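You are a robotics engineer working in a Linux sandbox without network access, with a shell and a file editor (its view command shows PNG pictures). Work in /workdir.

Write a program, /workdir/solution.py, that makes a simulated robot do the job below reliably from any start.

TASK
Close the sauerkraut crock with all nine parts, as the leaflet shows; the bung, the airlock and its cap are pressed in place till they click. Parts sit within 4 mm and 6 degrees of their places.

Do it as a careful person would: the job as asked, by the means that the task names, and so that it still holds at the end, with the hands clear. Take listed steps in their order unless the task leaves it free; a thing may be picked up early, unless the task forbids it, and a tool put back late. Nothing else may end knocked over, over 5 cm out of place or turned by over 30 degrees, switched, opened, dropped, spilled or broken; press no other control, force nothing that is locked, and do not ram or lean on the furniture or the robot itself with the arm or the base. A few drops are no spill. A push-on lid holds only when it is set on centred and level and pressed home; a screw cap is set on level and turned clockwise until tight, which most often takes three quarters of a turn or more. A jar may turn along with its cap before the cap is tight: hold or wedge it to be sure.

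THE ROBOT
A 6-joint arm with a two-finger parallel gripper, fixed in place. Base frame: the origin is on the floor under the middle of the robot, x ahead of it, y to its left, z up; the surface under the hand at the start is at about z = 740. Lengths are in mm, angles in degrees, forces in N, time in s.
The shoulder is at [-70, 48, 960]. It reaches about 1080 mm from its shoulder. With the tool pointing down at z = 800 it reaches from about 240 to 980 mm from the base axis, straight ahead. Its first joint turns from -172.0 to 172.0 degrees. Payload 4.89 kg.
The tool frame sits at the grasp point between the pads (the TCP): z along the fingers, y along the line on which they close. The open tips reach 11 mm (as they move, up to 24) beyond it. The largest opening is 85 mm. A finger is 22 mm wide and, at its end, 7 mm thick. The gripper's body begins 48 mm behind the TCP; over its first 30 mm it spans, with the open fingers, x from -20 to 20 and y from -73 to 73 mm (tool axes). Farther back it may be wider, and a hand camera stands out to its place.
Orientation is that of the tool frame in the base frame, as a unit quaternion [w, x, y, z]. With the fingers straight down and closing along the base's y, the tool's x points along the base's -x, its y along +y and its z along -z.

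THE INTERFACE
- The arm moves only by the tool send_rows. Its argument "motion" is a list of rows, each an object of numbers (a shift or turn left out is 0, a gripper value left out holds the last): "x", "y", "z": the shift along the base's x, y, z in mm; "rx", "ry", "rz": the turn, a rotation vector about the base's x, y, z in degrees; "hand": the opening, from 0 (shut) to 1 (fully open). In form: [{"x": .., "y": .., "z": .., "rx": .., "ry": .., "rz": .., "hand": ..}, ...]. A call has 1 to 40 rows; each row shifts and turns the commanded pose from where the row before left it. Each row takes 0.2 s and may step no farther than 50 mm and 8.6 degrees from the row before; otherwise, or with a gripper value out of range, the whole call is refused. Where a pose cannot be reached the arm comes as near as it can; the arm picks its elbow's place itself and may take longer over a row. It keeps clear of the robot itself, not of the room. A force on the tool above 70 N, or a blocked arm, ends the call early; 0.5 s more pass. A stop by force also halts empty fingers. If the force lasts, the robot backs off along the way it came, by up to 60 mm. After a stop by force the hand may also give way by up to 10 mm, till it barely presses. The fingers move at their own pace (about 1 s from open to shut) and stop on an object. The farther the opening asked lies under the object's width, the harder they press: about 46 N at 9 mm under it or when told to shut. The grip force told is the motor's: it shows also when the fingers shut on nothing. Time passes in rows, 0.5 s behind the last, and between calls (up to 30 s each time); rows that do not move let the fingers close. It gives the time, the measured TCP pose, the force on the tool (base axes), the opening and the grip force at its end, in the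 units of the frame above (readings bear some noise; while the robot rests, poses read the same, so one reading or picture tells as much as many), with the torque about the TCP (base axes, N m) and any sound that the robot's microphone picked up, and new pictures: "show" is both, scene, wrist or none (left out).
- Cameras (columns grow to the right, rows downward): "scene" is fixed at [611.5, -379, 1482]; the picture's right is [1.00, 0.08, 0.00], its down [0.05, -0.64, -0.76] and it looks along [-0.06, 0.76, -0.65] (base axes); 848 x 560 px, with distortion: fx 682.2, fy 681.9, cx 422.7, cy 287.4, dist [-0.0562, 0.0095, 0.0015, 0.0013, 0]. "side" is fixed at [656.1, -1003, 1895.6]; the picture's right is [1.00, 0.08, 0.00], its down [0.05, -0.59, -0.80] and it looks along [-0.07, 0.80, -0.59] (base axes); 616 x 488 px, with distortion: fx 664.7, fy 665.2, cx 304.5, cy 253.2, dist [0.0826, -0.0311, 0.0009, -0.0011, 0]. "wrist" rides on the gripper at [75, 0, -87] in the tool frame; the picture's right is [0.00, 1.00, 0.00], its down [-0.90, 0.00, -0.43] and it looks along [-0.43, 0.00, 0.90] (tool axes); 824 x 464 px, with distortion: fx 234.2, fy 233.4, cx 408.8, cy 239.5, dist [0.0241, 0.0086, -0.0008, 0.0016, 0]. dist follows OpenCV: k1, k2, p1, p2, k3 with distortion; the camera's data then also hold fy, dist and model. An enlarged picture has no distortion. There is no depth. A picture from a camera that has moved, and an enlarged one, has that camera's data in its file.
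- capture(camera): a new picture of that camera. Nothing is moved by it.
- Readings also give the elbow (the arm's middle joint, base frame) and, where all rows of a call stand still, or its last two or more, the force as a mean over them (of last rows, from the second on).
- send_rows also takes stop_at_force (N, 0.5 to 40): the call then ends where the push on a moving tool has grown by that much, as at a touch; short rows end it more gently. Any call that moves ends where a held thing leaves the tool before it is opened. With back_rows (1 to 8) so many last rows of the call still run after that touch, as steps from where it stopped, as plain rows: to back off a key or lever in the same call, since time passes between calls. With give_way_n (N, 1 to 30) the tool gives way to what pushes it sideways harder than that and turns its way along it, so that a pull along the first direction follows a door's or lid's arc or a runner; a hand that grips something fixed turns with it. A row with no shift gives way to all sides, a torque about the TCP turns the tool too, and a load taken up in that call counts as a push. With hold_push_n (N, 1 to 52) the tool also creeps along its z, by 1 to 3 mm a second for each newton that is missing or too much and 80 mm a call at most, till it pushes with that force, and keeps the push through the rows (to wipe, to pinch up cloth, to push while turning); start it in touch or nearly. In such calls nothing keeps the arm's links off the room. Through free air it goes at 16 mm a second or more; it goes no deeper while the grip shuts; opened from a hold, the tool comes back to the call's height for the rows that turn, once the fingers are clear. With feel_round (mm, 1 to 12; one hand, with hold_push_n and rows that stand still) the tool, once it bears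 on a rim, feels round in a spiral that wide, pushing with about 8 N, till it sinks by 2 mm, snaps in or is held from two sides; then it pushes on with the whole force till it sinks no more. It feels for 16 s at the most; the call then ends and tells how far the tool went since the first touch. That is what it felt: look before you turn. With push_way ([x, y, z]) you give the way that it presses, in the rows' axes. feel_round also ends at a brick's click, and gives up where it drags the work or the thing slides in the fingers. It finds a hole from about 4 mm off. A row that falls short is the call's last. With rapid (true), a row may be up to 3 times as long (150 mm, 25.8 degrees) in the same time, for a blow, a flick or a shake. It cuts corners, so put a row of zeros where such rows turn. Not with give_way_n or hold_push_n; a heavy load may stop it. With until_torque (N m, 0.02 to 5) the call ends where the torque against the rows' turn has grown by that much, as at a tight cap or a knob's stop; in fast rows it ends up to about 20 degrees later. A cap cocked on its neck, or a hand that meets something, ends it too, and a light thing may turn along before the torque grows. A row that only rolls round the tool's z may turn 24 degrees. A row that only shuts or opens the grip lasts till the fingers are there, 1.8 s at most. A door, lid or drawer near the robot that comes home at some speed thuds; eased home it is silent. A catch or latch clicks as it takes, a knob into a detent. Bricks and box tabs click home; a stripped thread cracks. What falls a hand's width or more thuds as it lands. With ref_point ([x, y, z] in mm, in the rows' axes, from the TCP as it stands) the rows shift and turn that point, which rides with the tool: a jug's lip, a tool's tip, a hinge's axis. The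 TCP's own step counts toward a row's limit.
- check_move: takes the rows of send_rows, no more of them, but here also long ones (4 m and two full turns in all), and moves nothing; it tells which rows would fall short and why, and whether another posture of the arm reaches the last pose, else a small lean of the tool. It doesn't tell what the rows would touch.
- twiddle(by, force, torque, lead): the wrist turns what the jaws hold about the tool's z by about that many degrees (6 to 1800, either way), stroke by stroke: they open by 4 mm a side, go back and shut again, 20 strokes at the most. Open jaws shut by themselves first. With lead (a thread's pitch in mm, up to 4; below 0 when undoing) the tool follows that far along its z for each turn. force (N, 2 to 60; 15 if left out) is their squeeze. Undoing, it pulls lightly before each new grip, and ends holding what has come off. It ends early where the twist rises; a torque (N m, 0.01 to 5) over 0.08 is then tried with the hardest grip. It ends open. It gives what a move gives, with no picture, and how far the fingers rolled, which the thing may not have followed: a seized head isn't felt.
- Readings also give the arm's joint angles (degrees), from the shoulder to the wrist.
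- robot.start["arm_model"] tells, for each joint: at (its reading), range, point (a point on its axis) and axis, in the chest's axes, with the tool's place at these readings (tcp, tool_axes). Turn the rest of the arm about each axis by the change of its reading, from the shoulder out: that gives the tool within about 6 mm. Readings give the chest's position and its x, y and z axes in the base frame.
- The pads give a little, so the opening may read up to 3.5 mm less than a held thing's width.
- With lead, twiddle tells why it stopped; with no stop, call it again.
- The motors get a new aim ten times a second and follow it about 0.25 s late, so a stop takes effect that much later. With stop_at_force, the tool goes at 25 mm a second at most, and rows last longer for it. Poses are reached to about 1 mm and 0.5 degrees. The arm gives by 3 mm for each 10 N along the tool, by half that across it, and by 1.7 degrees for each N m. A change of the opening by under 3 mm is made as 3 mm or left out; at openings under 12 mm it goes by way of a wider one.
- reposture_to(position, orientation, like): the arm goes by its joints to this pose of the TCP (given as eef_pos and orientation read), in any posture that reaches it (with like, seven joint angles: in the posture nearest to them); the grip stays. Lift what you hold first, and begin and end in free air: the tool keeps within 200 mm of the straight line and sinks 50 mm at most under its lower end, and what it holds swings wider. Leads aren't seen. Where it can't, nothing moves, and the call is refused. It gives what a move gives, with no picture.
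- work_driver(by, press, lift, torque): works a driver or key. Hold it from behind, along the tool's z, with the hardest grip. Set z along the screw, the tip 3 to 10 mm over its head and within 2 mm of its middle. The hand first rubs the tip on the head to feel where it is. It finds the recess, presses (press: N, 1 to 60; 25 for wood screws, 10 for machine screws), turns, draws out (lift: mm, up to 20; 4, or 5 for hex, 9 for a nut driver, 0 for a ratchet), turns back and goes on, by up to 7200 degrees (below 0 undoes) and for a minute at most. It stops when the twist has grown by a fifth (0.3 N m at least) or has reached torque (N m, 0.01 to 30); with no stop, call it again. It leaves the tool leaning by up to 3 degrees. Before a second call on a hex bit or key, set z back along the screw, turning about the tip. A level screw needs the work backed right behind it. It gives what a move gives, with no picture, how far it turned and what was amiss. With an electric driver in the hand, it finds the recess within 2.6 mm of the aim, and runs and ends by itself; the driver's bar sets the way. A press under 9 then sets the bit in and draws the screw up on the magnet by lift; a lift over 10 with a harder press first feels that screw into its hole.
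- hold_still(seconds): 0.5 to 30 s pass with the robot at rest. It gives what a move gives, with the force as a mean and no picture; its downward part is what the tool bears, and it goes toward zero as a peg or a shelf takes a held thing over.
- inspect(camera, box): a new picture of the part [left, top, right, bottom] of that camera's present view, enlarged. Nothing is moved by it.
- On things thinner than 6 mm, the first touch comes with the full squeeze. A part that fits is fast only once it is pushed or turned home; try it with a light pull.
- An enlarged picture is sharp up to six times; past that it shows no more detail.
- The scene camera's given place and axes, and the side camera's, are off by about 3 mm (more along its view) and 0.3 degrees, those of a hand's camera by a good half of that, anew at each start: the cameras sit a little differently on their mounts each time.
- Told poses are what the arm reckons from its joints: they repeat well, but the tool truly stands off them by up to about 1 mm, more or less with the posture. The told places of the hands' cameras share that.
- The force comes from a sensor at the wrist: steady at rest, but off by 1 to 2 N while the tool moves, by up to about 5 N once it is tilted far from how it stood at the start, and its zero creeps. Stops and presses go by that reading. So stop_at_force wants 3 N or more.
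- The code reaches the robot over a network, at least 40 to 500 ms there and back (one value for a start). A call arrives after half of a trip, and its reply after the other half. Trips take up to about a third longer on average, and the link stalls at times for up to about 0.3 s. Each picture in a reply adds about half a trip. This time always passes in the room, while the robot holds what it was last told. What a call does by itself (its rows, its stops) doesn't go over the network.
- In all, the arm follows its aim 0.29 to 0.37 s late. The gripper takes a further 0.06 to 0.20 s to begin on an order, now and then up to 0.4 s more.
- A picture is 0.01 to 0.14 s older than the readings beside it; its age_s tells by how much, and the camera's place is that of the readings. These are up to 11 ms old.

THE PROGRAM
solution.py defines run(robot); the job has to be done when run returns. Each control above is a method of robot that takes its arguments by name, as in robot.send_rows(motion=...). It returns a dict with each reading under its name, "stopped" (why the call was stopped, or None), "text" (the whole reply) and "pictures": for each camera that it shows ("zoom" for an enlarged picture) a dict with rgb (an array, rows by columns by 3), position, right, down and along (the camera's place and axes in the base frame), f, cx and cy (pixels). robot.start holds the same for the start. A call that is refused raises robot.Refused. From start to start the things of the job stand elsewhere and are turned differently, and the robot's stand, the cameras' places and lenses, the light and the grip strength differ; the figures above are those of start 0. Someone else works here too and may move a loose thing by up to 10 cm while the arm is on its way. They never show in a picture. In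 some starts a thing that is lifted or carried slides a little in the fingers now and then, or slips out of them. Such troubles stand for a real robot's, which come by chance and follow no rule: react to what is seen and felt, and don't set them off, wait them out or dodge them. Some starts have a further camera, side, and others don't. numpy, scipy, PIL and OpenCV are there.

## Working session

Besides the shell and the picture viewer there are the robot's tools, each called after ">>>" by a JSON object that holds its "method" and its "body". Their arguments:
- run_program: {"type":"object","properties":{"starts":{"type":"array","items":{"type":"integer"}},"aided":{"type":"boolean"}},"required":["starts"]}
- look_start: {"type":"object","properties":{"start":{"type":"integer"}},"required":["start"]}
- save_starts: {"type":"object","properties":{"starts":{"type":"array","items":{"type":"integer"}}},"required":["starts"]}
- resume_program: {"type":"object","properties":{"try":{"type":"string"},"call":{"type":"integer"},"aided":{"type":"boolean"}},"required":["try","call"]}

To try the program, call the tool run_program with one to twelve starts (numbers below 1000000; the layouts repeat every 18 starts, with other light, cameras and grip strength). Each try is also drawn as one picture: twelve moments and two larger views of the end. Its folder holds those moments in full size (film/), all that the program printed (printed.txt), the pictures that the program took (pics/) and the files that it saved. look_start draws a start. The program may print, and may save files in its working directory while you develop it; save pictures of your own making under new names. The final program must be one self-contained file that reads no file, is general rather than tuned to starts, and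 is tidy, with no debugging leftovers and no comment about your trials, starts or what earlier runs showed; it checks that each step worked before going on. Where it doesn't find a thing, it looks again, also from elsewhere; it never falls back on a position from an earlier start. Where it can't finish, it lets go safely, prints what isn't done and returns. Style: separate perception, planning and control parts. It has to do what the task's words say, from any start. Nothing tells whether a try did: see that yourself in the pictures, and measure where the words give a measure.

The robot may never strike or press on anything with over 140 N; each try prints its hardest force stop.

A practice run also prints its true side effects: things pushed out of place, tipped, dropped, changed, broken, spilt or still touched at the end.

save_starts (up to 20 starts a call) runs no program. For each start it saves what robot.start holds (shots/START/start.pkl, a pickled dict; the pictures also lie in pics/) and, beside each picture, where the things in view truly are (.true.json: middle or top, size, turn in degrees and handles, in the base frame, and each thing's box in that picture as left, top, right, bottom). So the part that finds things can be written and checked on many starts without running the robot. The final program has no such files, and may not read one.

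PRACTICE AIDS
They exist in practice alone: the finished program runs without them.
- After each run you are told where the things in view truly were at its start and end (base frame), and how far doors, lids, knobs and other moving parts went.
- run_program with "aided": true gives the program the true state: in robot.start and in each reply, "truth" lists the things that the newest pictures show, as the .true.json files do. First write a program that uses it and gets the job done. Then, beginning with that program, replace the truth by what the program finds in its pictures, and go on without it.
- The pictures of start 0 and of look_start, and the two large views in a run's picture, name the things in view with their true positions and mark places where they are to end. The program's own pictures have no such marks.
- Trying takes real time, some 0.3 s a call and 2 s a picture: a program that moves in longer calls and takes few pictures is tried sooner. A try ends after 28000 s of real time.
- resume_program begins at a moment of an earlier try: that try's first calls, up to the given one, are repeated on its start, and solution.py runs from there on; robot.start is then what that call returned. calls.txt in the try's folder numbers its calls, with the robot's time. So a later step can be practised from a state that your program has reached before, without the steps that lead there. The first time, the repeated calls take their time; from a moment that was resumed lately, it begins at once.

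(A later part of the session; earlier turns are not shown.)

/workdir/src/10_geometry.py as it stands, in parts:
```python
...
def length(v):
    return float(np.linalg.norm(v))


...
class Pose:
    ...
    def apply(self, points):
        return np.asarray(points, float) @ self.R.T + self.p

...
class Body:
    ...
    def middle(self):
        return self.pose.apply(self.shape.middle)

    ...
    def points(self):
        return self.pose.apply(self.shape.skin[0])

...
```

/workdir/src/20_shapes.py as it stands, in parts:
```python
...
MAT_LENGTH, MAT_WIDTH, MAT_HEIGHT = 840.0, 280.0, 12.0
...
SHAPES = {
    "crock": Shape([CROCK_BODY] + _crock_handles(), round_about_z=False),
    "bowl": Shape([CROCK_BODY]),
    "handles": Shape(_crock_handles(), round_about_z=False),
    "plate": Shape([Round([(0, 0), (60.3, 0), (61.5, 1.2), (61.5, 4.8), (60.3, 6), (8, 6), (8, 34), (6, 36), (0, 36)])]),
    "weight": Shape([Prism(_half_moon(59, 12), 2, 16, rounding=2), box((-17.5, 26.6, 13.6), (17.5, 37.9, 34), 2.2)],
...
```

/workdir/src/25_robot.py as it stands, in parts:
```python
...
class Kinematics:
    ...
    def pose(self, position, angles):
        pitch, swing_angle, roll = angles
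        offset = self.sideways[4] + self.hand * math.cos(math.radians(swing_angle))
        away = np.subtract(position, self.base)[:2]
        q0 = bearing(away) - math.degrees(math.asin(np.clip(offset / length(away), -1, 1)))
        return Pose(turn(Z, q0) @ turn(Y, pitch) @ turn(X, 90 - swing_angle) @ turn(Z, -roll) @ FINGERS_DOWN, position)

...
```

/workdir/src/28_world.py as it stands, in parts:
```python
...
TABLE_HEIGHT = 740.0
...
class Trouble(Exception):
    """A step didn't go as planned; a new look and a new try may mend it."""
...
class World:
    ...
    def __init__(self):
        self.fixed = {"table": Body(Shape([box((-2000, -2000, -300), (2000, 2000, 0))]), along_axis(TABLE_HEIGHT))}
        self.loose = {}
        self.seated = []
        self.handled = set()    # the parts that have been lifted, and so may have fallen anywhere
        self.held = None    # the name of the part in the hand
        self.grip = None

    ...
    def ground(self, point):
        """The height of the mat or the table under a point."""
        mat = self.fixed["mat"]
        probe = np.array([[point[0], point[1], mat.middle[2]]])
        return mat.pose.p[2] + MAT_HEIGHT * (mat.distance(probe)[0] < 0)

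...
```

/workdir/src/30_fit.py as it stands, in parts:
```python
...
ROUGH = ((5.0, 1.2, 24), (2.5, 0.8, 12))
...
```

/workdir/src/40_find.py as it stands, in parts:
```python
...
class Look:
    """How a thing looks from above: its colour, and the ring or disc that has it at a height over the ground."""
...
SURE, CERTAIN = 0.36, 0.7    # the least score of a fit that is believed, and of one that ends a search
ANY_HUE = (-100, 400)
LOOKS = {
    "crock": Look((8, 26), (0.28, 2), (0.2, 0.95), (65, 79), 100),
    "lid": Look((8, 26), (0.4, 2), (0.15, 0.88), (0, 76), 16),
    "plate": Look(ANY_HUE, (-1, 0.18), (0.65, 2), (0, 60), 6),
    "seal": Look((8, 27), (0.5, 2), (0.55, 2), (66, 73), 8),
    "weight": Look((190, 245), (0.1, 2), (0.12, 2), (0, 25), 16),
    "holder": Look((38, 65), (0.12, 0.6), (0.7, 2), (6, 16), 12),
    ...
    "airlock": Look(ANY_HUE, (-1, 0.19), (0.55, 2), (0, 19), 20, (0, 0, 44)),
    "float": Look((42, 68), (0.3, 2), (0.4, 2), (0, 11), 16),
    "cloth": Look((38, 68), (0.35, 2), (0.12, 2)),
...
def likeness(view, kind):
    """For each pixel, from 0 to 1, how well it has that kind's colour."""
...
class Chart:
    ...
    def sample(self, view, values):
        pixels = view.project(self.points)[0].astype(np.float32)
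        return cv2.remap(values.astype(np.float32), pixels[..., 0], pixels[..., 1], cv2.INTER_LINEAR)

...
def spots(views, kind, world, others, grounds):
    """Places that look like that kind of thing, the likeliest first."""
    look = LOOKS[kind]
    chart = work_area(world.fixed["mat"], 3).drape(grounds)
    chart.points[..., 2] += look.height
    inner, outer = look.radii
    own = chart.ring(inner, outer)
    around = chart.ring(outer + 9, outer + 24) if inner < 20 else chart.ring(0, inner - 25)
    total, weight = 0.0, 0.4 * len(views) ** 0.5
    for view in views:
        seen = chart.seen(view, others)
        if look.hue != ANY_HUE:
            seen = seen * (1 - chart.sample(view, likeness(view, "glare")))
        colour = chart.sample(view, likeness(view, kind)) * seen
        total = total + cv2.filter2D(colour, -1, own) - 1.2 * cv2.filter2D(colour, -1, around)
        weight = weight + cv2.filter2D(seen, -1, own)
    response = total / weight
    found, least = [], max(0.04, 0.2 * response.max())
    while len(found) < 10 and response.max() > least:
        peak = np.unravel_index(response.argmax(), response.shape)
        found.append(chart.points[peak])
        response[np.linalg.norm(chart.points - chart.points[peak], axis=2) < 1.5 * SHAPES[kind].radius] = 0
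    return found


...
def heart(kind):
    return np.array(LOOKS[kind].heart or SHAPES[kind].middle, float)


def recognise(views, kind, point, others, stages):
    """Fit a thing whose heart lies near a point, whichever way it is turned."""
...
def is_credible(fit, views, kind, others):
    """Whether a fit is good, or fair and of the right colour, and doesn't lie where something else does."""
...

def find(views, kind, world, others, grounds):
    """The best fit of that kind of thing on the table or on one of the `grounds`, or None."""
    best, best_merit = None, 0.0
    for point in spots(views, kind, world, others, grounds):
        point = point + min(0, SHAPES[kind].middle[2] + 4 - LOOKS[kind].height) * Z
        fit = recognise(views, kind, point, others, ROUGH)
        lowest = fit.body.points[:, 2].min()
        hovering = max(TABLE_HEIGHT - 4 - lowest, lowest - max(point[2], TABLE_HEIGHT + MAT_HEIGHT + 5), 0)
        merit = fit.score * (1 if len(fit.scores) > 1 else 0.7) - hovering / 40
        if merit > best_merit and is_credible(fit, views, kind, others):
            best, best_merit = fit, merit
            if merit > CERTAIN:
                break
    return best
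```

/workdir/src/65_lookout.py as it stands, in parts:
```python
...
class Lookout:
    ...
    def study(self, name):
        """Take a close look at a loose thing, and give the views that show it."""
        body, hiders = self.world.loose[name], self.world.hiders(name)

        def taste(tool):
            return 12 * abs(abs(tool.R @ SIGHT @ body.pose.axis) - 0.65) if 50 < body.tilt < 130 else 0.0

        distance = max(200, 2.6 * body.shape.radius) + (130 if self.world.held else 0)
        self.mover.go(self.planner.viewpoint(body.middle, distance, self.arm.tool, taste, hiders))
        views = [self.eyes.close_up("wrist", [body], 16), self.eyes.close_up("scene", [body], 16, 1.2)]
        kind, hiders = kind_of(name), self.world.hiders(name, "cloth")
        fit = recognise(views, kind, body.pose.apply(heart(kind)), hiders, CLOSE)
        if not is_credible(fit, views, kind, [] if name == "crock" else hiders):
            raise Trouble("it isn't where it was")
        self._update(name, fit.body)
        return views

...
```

View /workdir/v/a.png

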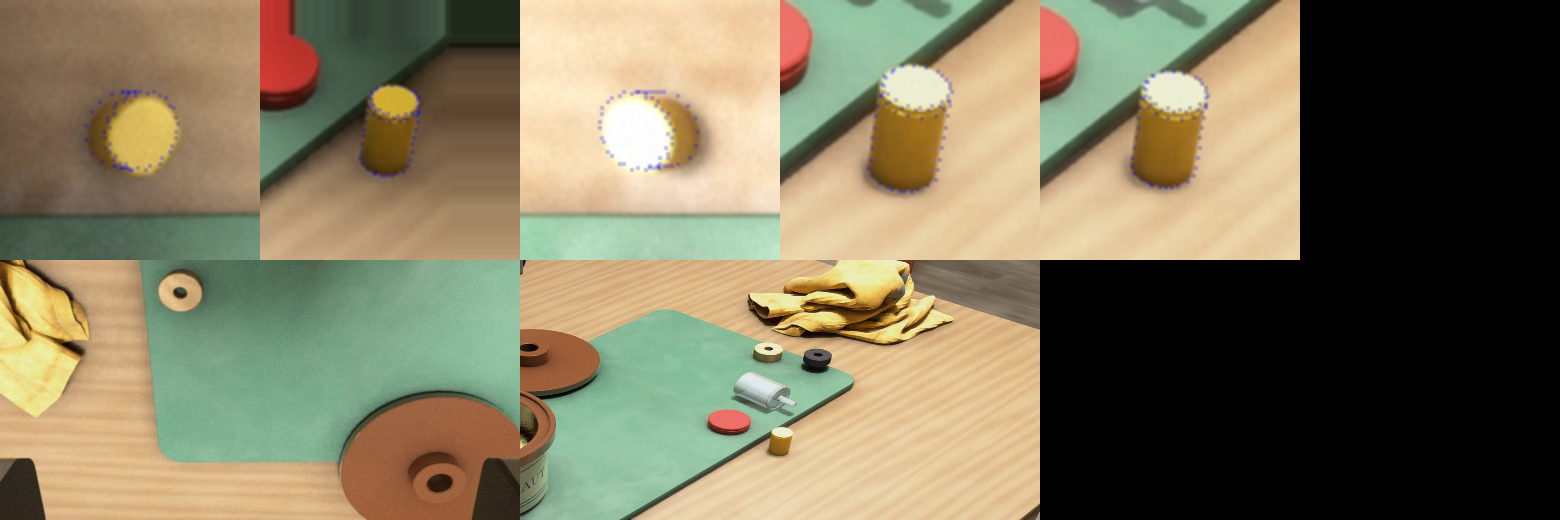

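```bash
cd /workdir && export OMP_NUM_THREADS=1 && python3 - <<'EOF'
import re
p='src/40_find.py'; s=open(p).read()
s=s.replace('"weight": Look((190, 245), (0.1, 2), (0.12, 2), (0, 25), 16)','"weight": Look((190, 245), (0.1, 2), (0.12, 2), (0, 42), 16)')
s=s.replace('"float": Look((42, 68), (0.3, 2), (0.4, 2), (0, 11), 16)','"float": Look((40, 68), (0.3, 2), (0.35, 2), (0, 11), 16)')
old=s[s.index('    total, weight = 0.0, 0.4 * len(views) ** 0.5'):s.index('    found, least = [], max(0.04')]
new='''    colour, cover = 0.0, 0.0
    for view in views:
        seen = chart.seen(view, others)
        if look.hue != ANY_HUE:
            seen = seen * (1 - chart.sample(view, likeness(view, "glare")))
        colour, cover = colour + chart.sample(view, likeness(view, kind)) * seen, cover + seen
    response = ((cv2.filter2D(colour, -1, own) - 1.2 * cv2.filter2D(colour, -1, around))
                / (cv2.filter2D(cover, -1, own) + 0.4 * len(views) ** 0.5))
'''
s=s.replace(old,new)
old=s[s.index('def find(views, kind, world, others, grounds):'):]
new='''def find(views, kind, world, others, grounds):
    """The best fit of that kind of thing on the table or on one of the `grounds`, or None."""

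    def hovering(body, point):
        lowest = body.points[:, 2].min()
        return lowest - np.clip(lowest, TABLE_HEIGHT - 4, max(point[2], TABLE_HEIGHT + MAT_HEIGHT + 5))

    def merit(fit, point):
        doubts = sum(length(fit.body.middle - place) < 20 for other, place in world.mirages if other == kind)
        return fit.score * (1 if len(fit.scores) > 1 else 0.7) - abs(hovering(fit.body, point)) / 40 - 0.2 * doubts

    best, best_merit = None, 0.0
    for point in spots(views, kind, world, others, grounds):
        point = point + min(0, SHAPES[kind].middle[2] + 4 - LOOKS[kind].height) * Z
        fit = recognise(views, kind, point, others, ROUGH)
        if fit.score > SURE and hovering(fit.body, point):
            # Seen well from one side only: slide it along that line of sight onto the ground.
            sight = fit.body.middle - max(fit.scores, key=fit.scores.get).pose.p
            rise = world.ground(fit.body.middle) - fit.body.points[:, 2].min()
            grounded = fit.body.pose.apply(heart(kind)) + sight * rise / sight[2]
            fit = max(fit, recognise(views, kind, grounded, others, ROUGH), key=lambda one: merit(one, point))
        if merit(fit, point) > best_merit and is_credible(fit, views, kind, others):
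            best, best_merit = fit, merit(fit, point)
            if best_merit > CERTAIN:
                break
    return best


'''
s=s.replace(old,new); open(p,'w').write(s)
p='src/28_world.py'; s=open(p).read()
s=s.replace('''        self.held = None    # the name of the part in the hand
''','''        self.mirages = []       # (kind, place) where a close look didn't find what was expected
        self.held = None        # the name of the part in the hand
''')
open(p,'w').write(s)
p='src/65_lookout.py'; s=open(p).read()
s=s.replace('''else hiders):
            raise Trouble("it isn't where it was")''','''else hiders):
            self.world.mirages.append((kind, body.middle))
            raise Trouble("it isn't where it was")''')
open(p,'w').write(s)
EOF
tail -c 200 src/45_eyes.py | cat -A | tail -3; cat build.py; time python3 t7.py 014 013 010_start1
```

```text
        for view, slack in zip(views, slacks):$
            view.slack = slack$
        self.correct("scene", fit.body.pose.inverse(), views)$
"""python3 build.py [extra files...]  -> solution.py = src/*.py + extras (dev hooks)"""
import glob,sys
txt=''.join(open(f).read().rstrip('\n')+'\n\n\n' for f in sorted(glob.glob('/workdir/src/*.py'))+sys.argv[1:]).rstrip('\n')+'\n'
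open('/workdir/solution.py','w').write(txt); compile(txt,'solution.py','exec'); print(len(txt.splitlines()),'lines')
014_start0 56s G6 0.69 [0.7 1.4 1.3] med 1.9 cr77 li80 pl73 se74 ca74 bu83 we65 ai57 ho77 fl76
014_start1 40s G6 0.71 [2.7 0.7 6. ] med 1.6 cr74 li71 pl70 se74 ca77 bu77 we72 ai72 ho77 fl74
014_start2 36s G6 0.67 [ 4.   6.2 -0.7] med 1.5 cr76 li82 pl76 se83 ca85 bu78 we79 ai76 ho78 fl80
014_start3 45s G6 0.69 [1.2 3.1 6.6] med 2.1 cr71 li78 pl71 se76 ca82 bu79 we74 ai62 ho80 fl78
014_start4 22s G6 0.67 [-6.5 -1.9 -3.4] med 1.4 cr80 li80 pl76 se83 ca83 bu80 we73 ai74 ho75 fl84
014_start5 38s G6 0.75 [ 1.5 -1.1 -5. ] med 1.7 cr81 li79 pl73 se82 ca84 bu78 we75 ai68 ho0 fl77
013_start0 51s G6 0.69 [0.8 1.3 1.6] med 1.8 cr77 li80 pl73 se74 ca74 bu83 we65 ai56 ho78 fl77
013_start13 57s G6 0.67 [-2.  -0.5 -1.5] med 1.1 cr73 li81 pl73 se81 ca79 bu84 we79 ai68 ho76 fl82
013_start15 31s G6 0.72 [ 2.9 -0.8 -1. ] med 2.8 cr79 li79 pl69 se81 ca78 bu81 we74 ai79 ho0 fl75
013_start2 36s G6 0.66 [ 4.1  5.6 -0.5] med 1.9 cr76 li82 pl76 se83 ca84 bu78 we79 ai75 ho77 fl79
010_start1 36s G6 0.72 [2.3 0.3 6.1] med 1.8 cr74 li70 pl70 se74 ca77 bu77 we72 ai71 ho76 fl75
010_start13 45s G5 0.66 [-2.  -0.1 -2.3] med 1.3 cr72 li80 pl75 se82 ca79 bu83 we78 ai69 ho77 fl82
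real	4m26.050s
user	8m10.493s
sys	0m2.545s
```

```bash
cd /workdir && python3 build.py x_log.py
```

```text
2103 lines
```

>>> {"method": "run_program", "body": {"starts": [18,19,20,21,22,23,24,25,26]}}

```text
start 18: the program ran to its end; ended at 558 s after 336 calls; force stops 0; side effects: none; picture: runs/015_start18/film.png
truly, at the start (base frame, mm): sauerkraut crock middle [521.0, 354.0, 800.0], turned -143.0 degrees; press plate middle [515.0, 699.0, 770.0], turned -45.0 degrees; half-moon weight middle [603.0, 550.0, 769.0], turned -11.0 degrees; half-moon weight middle [391.0, 814.0, 769.0], turned 80.0 degrees; crock seal middle [348.0, 595.0, 757.0], turned -172.0 degrees; crock lid middle [948.0, 345.0, 770.0], turned -25.0 degrees; airlock float middle [658.0, 289.0, 769.0], turned -153.0 degrees; rubber bung middle [852.0, 128.0, 752.0], turned -116.0 degrees; airlock middle [702.0, 332.0, 770.0], turned 140.0 degrees; airlock cap middle [740.0, 153.0, 752.0], turned -73.0 degrees
truly, at the end (base frame, mm): sauerkraut crock middle [521.0, 354.0, 800.0], turned -143.0 degrees; press plate middle [517.0, 351.0, 821.0], turned -41.0 degrees; half-moon weight middle [537.0, 321.0, 825.0], turned -145.0 degrees; half-moon weight middle [496.0, 379.0, 827.0], turned 35.0 degrees; crock seal middle [516.0, 350.0, 854.0], turned -176.0 degrees; crock lid middle [514.0, 348.0, 870.0], turned 84.0 degrees; rubber bung middle [512.0, 346.0, 889.0], turned -69.0 degrees; airlock middle [510.0, 344.0, 915.0], turned 23.0 degrees; airlock cap middle [507.0, 341.0, 946.0], turned 1.0 degrees
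weight 2: stopped in row 5: the held thing left the tool; the commanded pose is now the measured one
bung: it isn't where it was; looking again
The crock is closed.

start 19: the program ran to its end; ended at 642 s after 337 calls; force stops 0; side effects: none; picture: runs/015_start19/film.png
truly, at the start (base frame, mm): sauerkraut crock middle [523.0, 523.0, 804.0], turned -45.0 degrees; press plate middle [444.0, 699.0, 770.0], turned -45.0 degrees; half-moon weight middle [379.0, 481.0, 769.0], turned -55.0 degrees; half-moon weight middle [366.0, 826.0, 769.0], turned -45.0 degrees; crock seal middle [218.0, 653.0, 757.0], turned -123.0 degrees; crock lid middle [775.0, 468.0, 770.0], turned -126.0 degrees; airlock float middle [597.0, 219.0, 757.0], turned 94.0 degrees; rubber bung middle [768.0, 153.0, 764.0], turned 113.0 degrees; airlock middle [683.0, 219.0, 770.0], turned -139.0 degrees; airlock cap middle [637.0, 265.0, 758.0], turned 166.0 degrees; green work board middle [544.0, 502.0, 754.0], turned -45.0 degrees
truly, at the end (base frame, mm): sauerkraut crock middle [523.0, 523.0, 804.0], turned -45.0 degrees; press plate middle [524.0, 523.0, 825.0], turned -95.0 degrees; half-moon weight middle [549.0, 549.0, 830.0], turned -44.0 degrees; half-moon weight middle [499.0, 498.0, 830.0], turned 137.0 degrees; crock seal middle [524.0, 524.0, 857.0], turned -153.0 degrees; crock lid middle [523.0, 523.0, 874.0], turned -145.0 degrees; airlock float middle [524.0, 524.0, 929.0], turned 99.0 degrees; rubber bung middle [523.0, 523.0, 893.0], turned 73.0 degrees; airlock middle [523.0, 523.0, 919.0], turned 85.0 degrees; airlock cap middle [523.0, 523.0, 951.0], turned -160.0 degrees; green work board middle [545.0, 502.0, 754.0], turned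 -45.0 degrees
airlock: the crock isn't where it was
The crock is closed.

start 20: the program ran to its end; ended at 646 s after 342 calls; force stops 0; side effects: none; picture: runs/015_start20/film.png
truly, at the start (base frame, mm): sauerkraut crock middle [417.0, 559.0, 804.0], turned -45.0 degrees; press plate middle [338.0, 734.0, 770.0], turned -45.0 degrees; half-moon weight middle [264.0, 446.0, 763.0], turned 29.0 degrees; half-moon weight middle [260.0, 861.0, 769.0], turned -45.0 degrees; crock seal middle [166.0, 746.0, 757.0], turned -45.0 degrees; crock lid middle [691.0, 431.0, 770.0], turned -106.0 degrees; airlock float middle [483.0, 243.0, 757.0], turned 15.0 degrees; rubber bung middle [661.0, 149.0, 754.0], turned -139.0 degrees; airlock middle [568.0, 345.0, 770.0], turned -66.0 degrees; airlock cap middle [594.0, 188.0, 758.0], turned 20.0 degrees; green work board middle [438.0, 537.0, 754.0], turned -45.0 degrees; crock leaflet middle [473.0, 841.0, 873.0], turned -45.0 degrees
truly, at the end (base frame, mm): sauerkraut crock middle [417.0, 559.0, 804.0], turned -45.0 degrees; press plate middle [417.0, 559.0, 825.0], turned -40.0 degrees; half-moon weight middle [392.0, 533.0, 830.0], turned 135.0 degrees; half-moon weight middle [442.0, 584.0, 830.0], turned -44.0 degrees; crock seal middle [416.0, 559.0, 857.0], turned -68.0 degrees; crock lid middle [417.0, 558.0, 874.0], turned -97.0 degrees; airlock float middle [418.0, 559.0, 929.0], turned 42.0 degrees; rubber bung middle [417.0, 558.0, 893.0], turned -123.0 degrees; airlock middle [417.0, 558.0, 919.0], turned 15.0 degrees; airlock cap middle [417.0, 558.0, 951.0], turned 84.0 degrees; green work board middle [438.0, 538.0, 754.0], turned -45.0 degrees; crock leaflet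 middle [473.0, 841.0, 873.0], turned -45.0 degrees
weight 1: it isn't where it was; looking again
bung: stopped in row 9: the held thing left the tool; the commanded pose is now the measured one
The crock is closed.

start 21: the program ran to its end; ended at 572 s after 350 calls; force stops 0; side effects: none; picture: runs/015_start21/film.png
truly, at the start (base frame, mm): sauerkraut crock middle [597.0, 550.0, 804.0], turned 87.0 degrees; press plate middle [515.0, 769.0, 770.0], turned -45.0 degrees; half-moon weight middle [363.0, 550.0, 762.0], turned -134.0 degrees; half-moon weight middle [437.0, 897.0, 769.0], turned -45.0 degrees; crock seal middle [343.0, 781.0, 757.0], turned -45.0 degrees; crock lid middle [896.0, 373.0, 770.0], turned -68.0 degrees; airlock float middle [687.0, 391.0, 769.0], turned -106.0 degrees; rubber bung middle [820.0, 262.0, 764.0], turned 139.0 degrees; airlock middle [763.0, 126.0, 758.0], turned 67.0 degrees; airlock cap middle [622.0, 303.0, 746.0], turned 33.0 degrees
truly, at the end (base frame, mm): sauerkraut crock middle [597.0, 550.0, 804.0], turned 87.0 degrees; press plate middle [598.0, 550.0, 825.0], turned -49.0 degrees; half-moon weight middle [562.0, 552.0, 830.0], turned 87.0 degrees; half-moon weight middle [632.0, 548.0, 830.0], turned -93.0 degrees; crock seal middle [597.0, 551.0, 857.0], turned -15.0 degrees; crock lid middle [597.0, 549.0, 874.0], turned 169.0 degrees; airlock float middle [596.0, 550.0, 929.0], turned -105.0 degrees; rubber bung middle [597.0, 549.0, 893.0], turned -153.0 degrees; airlock middle [597.0, 549.0, 919.0], turned -80.0 degrees; airlock cap middle [597.0, 549.0, 951.0], turned 153.0 degrees
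The crock is closed.

start 22: the program did not end by itself; ended at 17 s after 18 calls; force stops 0; side effects: none; picture: runs/015_start22/film.png
truly, at the start (base frame, mm): sauerkraut crock middle [459.0, 271.0, 800.0], turned 58.0 degrees; press plate middle [556.0, 476.0, 770.0], turned 68.0 degrees; half-moon weight middle [375.0, 450.0, 769.0], turned 130.0 degrees; half-moon weight middle [402.0, 720.0, 769.0], turned -45.0 degrees; crock seal middle [308.0, 605.0, 757.0], turned -45.0 degrees; crock lid middle [762.0, 342.0, 770.0], turned 167.0 degrees; airlock float middle [672.0, 214.0, 769.0], turned -109.0 degrees; rubber bung middle [706.0, 33.0, 752.0], turned 41.0 degrees; airlock middle [688.0, 101.0, 770.0], turned -88.0 degrees; airlock cap middle [791.0, 44.0, 758.0], turned 72.0 degrees
truly, at the end (base frame, mm): sauerkraut crock middle [459.0, 271.0, 800.0], turned 58.0 degrees; press plate middle [556.0, 476.0, 770.0], turned 68.0 degrees; half-moon weight middle [375.0, 450.0, 769.0], turned 130.0 degrees; half-moon weight middle [402.0, 720.0, 769.0], turned -45.0 degrees; crock seal middle [308.0, 605.0, 757.0], turned -45.0 degrees; crock lid middle [762.0, 342.0, 770.0], turned 167.0 degrees; airlock float middle [672.0, 214.0, 769.0], turned -109.0 degrees; rubber bung middle [706.0, 33.0, 752.0], turned 41.0 degrees; airlock middle [688.0, 101.0, 770.0], turned -88.0 degrees; airlock cap middle [791.0, 44.0, 758.0], turned 72.0 degrees; yellow t-shirt middle [960.0, -26.0, 772.0], its own corners (two of the hem, then the upper outer ends) [[1019.0, -78.0, 741.0], [962.0, -33.0, 741.0], [995.0, 79.0, 741.0], [944.0, -119.0, 741.0]], the middle of its top edge [917.0, 49.0, 745.0], 20% lying open

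start 23: the program ran to its end; ended at 597 s after 367 calls; force stops 0; side effects: none; picture: runs/015_start23/film.png
truly, at the start (base frame, mm): sauerkraut crock middle [531.0, 473.0, 804.0], turned -29.0 degrees; press plate middle [479.0, 734.0, 770.0], turned -45.0 degrees; half-moon weight middle [384.0, 617.0, 769.0], turned -45.0 degrees; half-moon weight middle [402.0, 861.0, 769.0], turned -45.0 degrees; crock seal middle [308.0, 746.0, 757.0], turned -45.0 degrees; crock lid middle [872.0, 449.0, 770.0], turned -16.0 degrees; airlock float middle [668.0, 191.0, 757.0], turned -13.0 degrees; rubber bung middle [644.0, 255.0, 752.0], turned -147.0 degrees; airlock middle [708.0, 350.0, 770.0], turned 5.0 degrees; airlock cap middle [616.0, 111.0, 746.0], turned 23.0 degrees
truly, at the end (base frame, mm): sauerkraut crock middle [531.0, 473.0, 804.0], turned -29.0 degrees; press plate middle [531.0, 474.0, 825.0], turned -96.0 degrees; half-moon weight middle [548.0, 504.0, 830.0], turned -28.0 degrees; half-moon weight middle [515.0, 442.0, 830.0], turned 152.0 degrees; crock seal middle [531.0, 473.0, 857.0], turned -87.0 degrees; crock lid middle [531.0, 474.0, 874.0], turned 21.0 degrees; airlock float middle [532.0, 473.0, 929.0], turned 26.0 degrees; rubber bung middle [531.0, 474.0, 893.0], turned -89.0 degrees; airlock middle [531.0, 474.0, 919.0], turned 103.0 degrees; airlock cap middle [531.0, 474.0, 951.0], turned 84.0 degrees
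weight 2: stopped in row 1: the held thing left the tool; the commanded pose is now the measured one
weight 2: stopped in row 4: the held thing left the tool; the commanded pose is now the measured one
weight 2: stopped in row 4: the held thing left the tool; the commanded pose is now the measured one
The crock is closed.

start 24: the program ran to its end; ended at 709 s after 329 calls; force stops 0; side effects: none; picture: runs/015_start24/film.png
truly, at the start (base frame, mm): sauerkraut crock middle [558.0, 443.0, 804.0], turned -45.0 degrees; press plate middle [479.0, 663.0, 770.0], turned -45.0 degrees; half-moon weight middle [486.0, 282.0, 761.0], turned 98.0 degrees; half-moon weight middle [401.0, 791.0, 769.0], turned -45.0 degrees; crock seal middle [307.0, 675.0, 757.0], turned -45.0 degrees; crock lid middle [891.0, 379.0, 768.0], turned -54.0 degrees; airlock float middle [696.0, 311.0, 769.0], turned 86.0 degrees; rubber bung middle [651.0, 279.0, 764.0], turned -97.0 degrees; airlock middle [528.0, 209.0, 758.0], turned -5.0 degrees; airlock cap middle [675.0, 46.0, 746.0], turned -3.0 degrees; checked towel middle [179.0, 845.0, 764.0], its own corners [[46.0, 833.0, 745.0], [157.0, 831.0, 741.0], [257.0, 934.0, 741.0], [280.0, 792.0, 742.0]], 16% lying open
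truly, at the end (base frame, mm): sauerkraut crock middle [558.0, 444.0, 804.0], turned -45.0 degrees; press plate middle [558.0, 444.0, 825.0], turned -39.0 degrees; half-moon weight middle [534.0, 419.0, 830.0], turned 135.0 degrees; half-moon weight middle [583.0, 468.0, 830.0], turned -44.0 degrees; crock seal middle [558.0, 444.0, 857.0], turned -61.0 degrees; crock lid middle [558.0, 443.0, 874.0], turned -158.0 degrees; airlock float middle [558.0, 443.0, 929.0], turned 150.0 degrees; rubber bung middle [558.0, 443.0, 893.0], turned -50.0 degrees; airlock middle [558.0, 443.0, 919.0], turned 57.0 degrees; airlock cap middle [558.0, 443.0, 951.0], turned 11.0 degrees; checked towel middle [179.0, 845.0, 764.0], its own corners [[46.0, 833.0, 745.0], [157.0, 831.0, 741.0], [257.0, 934.0, 741.0], [280.0, 792.0, 742.0]], 16% lying open
plate: the fingers didn't close on it as they should
plate: it isn't where it was; looking again
The crock is closed.

start 25: the program ran to its end; ended at 707 s after 352 calls; force stops 0; side effects: none; picture: runs/015_start25/film.png
truly, at the start (base frame, mm): sauerkraut crock middle [446.0, 391.0, 803.0], turned 131.0 degrees; press plate middle [539.0, 567.0, 770.0], turned 69.0 degrees; half-moon weight middle [346.0, 581.0, 769.0], turned 46.0 degrees; half-moon weight middle [331.0, 861.0, 769.0], turned -45.0 degrees; crock seal middle [237.0, 746.0, 757.0], turned -45.0 degrees; crock lid middle [802.0, 421.0, 770.0], turned -70.0 degrees; airlock float middle [605.0, 200.0, 757.0], turned -175.0 degrees; rubber bung middle [631.0, 261.0, 764.0], turned 116.0 degrees; airlock middle [657.0, 355.0, 770.0], turned 150.0 degrees; airlock cap middle [492.0, 221.0, 746.0], turned -55.0 degrees
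truly, at the end (base frame, mm): sauerkraut crock middle [445.0, 390.0, 803.0], turned 131.0 degrees; press plate middle [442.0, 386.0, 823.0], turned 68.0 degrees; half-moon weight middle [414.0, 363.0, 823.0], turned 131.0 degrees; half-moon weight middle [467.0, 408.0, 834.0], turned -49.0 degrees; crock seal middle [439.0, 384.0, 856.0], turned -77.0 degrees; crock lid middle [395.0, 686.0, 770.0], turned 47.0 degrees; airlock float middle [605.0, 200.0, 757.0], turned -175.0 degrees; rubber bung middle [396.0, 686.0, 792.0], turned -55.0 degrees; airlock middle [398.0, 687.0, 818.0], turned -131.0 degrees; airlock cap middle [492.0, 221.0, 746.0], turned -55.0 degrees
airlock: the crock isn't where it was
airlock: the crock isn't where it was
crock: it isn't where it was; looking again
airlock: it isn't where it was
airlock: the crock isn't where it was
crock: it isn't where it was; looking again
airlock: it isn't in sight
airlock: the crock isn't where it was
crock: it isn't where it was; looking again
airlock: it isn't in sight
airlock: the crock isn't where it was
Stopping: gave up on the airlock.
Not done: airlock, float, cap.

start 26: the program ran to its end; ended at 426 s after 245 calls; force stops 1, the hardest at 70 N; side effects: none; picture: runs/015_start26/film.png
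truly, at the start (base frame, mm): sauerkraut crock middle [505.0, 315.0, 802.0], turned 35.0 degrees; press plate middle [515.0, 628.0, 770.0], turned -45.0 degrees; half-moon weight middle [357.0, 419.0, 762.0], turned 28.0 degrees; half-moon weight middle [437.0, 755.0, 769.0], turned -45.0 degrees; crock seal middle [343.0, 640.0, 757.0], turned -45.0 degrees; crock lid middle [846.0, 357.0, 770.0], turned -16.0 degrees; airlock float middle [898.0, 100.0, 757.0], turned -45.0 degrees; rubber bung middle [681.0, 223.0, 764.0], turned -18.0 degrees; airlock middle [867.0, 58.0, 758.0], turned -33.0 degrees; airlock cap middle [643.0, 77.0, 746.0], turned -170.0 degrees
truly, at the end (base frame, mm): sauerkraut crock middle [505.0, 315.0, 802.0], turned 35.0 degrees; press plate middle [501.0, 312.0, 822.0], turned -65.0 degrees; half-moon weight middle [481.0, 341.0, 828.0], turned 36.0 degrees; half-moon weight middle [522.0, 284.0, 826.0], turned -145.0 degrees; crock seal middle [499.0, 310.0, 855.0], turned -83.0 degrees; crock lid middle [496.0, 307.0, 871.0], turned -44.0 degrees; airlock float middle [898.0, 100.0, 757.0], turned -45.0 degrees; rubber bung middle [494.0, 305.0, 890.0], turned 29.0 degrees; airlock middle [417.0, 547.0, 770.0], turned -60.0 degrees; airlock cap middle [643.0, 77.0, 746.0], turned -170.0 degrees
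weight 2: stopped in row 4: the held thing left the tool; the commanded pose is now the measured one
airlock: out of reach, approached as far as the arm can
airlock: out of reach, approached as far as the arm can
airlock: out of reach, approached as far as the arm can
airlock: out of reach, approached as far as the arm can
airlock: out of reach, approached as far as the arm can
airlock: out of reach, approached as far as the arm can
airlock: out of reach, approached as far as the arm can
airlock: out of reach, approached as far as the arm can
Stopping: gave up on the airlock.
Not done: airlock, float, cap.
```

```bash
cd /workdir; ls -la runs/015_start22 | head -20; cat runs/015_start22/printed.txt | tail -20; tail -12 runs/015_start22/log.txt | cut -c1-200; tail -3 runs/015_start22/calls.txt; grep -h "end cpu" runs/015*/log.txt
```

```text
total 1440
drwxr-xr-x  4 agent agent    4096 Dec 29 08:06 .
drwxr-xr-x 48 agent agent    4096 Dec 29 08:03 ..
-rw-r--r--  1 agent agent     313 Jan  1  1970 calls.txt
drwxr-xr-x  2 agent agent    4096 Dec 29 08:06 film
-rw-r--r--  1 agent agent 1344913 Jan  1  1970 film.png
-rw-r--r--  1 agent agent    2190 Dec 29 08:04 log.txt
drwxr-xr-x  2 agent agent    4096 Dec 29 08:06 pics
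-rw-r--r--  1 agent agent       0 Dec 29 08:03 printed.txt
-rw-r--r--  1 agent agent  101872 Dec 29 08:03 solution.py
spot bung [call 18, cpu 6]
  fit8 find bung v 8 0.84 [0.78, 0.89] mid [706.4  32.1 750.5] tilt 0.2 yaw -0.0 
  fit9 fit_body other v [4, 7, 10, 13] 0.63 [0.65, 0.6, 0.64, 0.63] mid [539.6 343.3 806. ] tilt 0.2 yaw -0.1 moved [ 3.2 -3.4  6.4] 0.2deg
spot crock [call 18, cpu 9]
  fit10 find crock v 12 0.75 [0.71, 0.82, 0.77, 0.75, 0.72] mid [459.2 270.1 799.8] tilt 6.8 yaw 58.8 
spot lid [call 18, cpu 11]
  fit11 find lid v 12 0.81 [0.82, 0.86, 0.81, 0.81, 0.75] mid [760.9 341.3 769.8] tilt 0.0 yaw 0.0 
spot plate [call 18, cpu 12]
  fit12 find plate v 12 0.74 [0.85, 0.67, 0.77, 0.62, 0.86] mid [555.8 475.5 770. ] tilt 0.2 yaw -0.0 
spot seal [call 18, cpu 12]
  fit13 find seal v 12 0.79 [0.8, 0.81, 0.77, 0.79, 0.78] mid [307.4 602.8 757.9] tilt 0.2 yaw 0.0 
spot weight 1 [call 18, cpu 13]
16 16.1 s inspect
17 16.3 s inspect
18 16.5 s inspect
end cpu 101.92
end cpu 74.72
end cpu 131.96
end cpu 81.03
end cpu 85.04
end cpu 84.97
end cpu 149.33
end cpu 61.77
```

```bash
cd /workdir && free -m; nproc; cat /sys/fs/cgroup/memory.max 2>/dev/null; cat /sys/fs/cgroup/memory.events 2>/dev/null; dmesg 2>/dev/null | tail -5; ls -la --time-style=full-iso runs/015_start22/log.txt runs/015_start2[0-6]/solution.py runs/015_start1[89]/solution.py runs/015_start*/log.pkl | awk '{print $5,$7,$9}'; ls runs/015_start22/pics | head -40; df -h /workdir | tail -1
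```

```text
               total        used        free      shared  buff/cache   available
Mem:            3984         349        3370          13         490        3634
Swap:              0           0           0
2
17846905 08:18:53.088755993 runs/015_start18/log.pkl
101872 08:03:19.529149762 runs/015_start18/solution.py
18295183 08:19:21.636754711 runs/015_start19/log.pkl
101872 08:03:19.246075338 runs/015_start19/solution.py
21924601 08:22:22.852746573 runs/015_start20/log.pkl
101872 08:03:37.559360706 runs/015_start20/solution.py
14456558 08:18:55.600755880 runs/015_start21/log.pkl
101872 08:03:19.705597401 runs/015_start21/solution.py
2190 08:04:49.400793882 runs/015_start22/log.txt
101872 08:03:36.378875643 runs/015_start22/solution.py
16170060 08:18:56.712755830 runs/015_start23/log.pkl
101872 08:03:52.457812195 runs/015_start23/solution.py
18108539 08:21:15.384749603 runs/015_start24/log.pkl
101872 08:03:37.684286891 runs/015_start24/solution.py
23183211 08:24:13.208741617 runs/015_start25/log.pkl
101872 08:03:36.676673952 runs/015_start25/solution.py
12608234 08:14:26.572767962 runs/015_start26/log.pkl
101872 08:03:19.137902204 runs/015_start26/solution.py
000_scene.json
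000_scene.png
000_side.json
000_side.png
000_wrist.json
000_wrist.png
001_zoom.json
001_zoom.png
003_zoom.json
003_zoom.png
004_zoom.json
004_zoom.png
005_zoom.json
005_zoom.png
006_zoom.json
006_zoom.png
009_zoom.json
009_zoom.png
010_zoom.json
010_zoom.png
011_zoom.json
011_zoom.png
013_zoom.json
013_zoom.png
014_zoom.json
014_zoom.png
015_zoom.json
015_zoom.png
018_zoom.json
018_zoom.png
019_zoom.json
019_zoom.png
020_zoom.json
020_zoom.png
/dev/vda        252G  3.7G   78G   5% /
```

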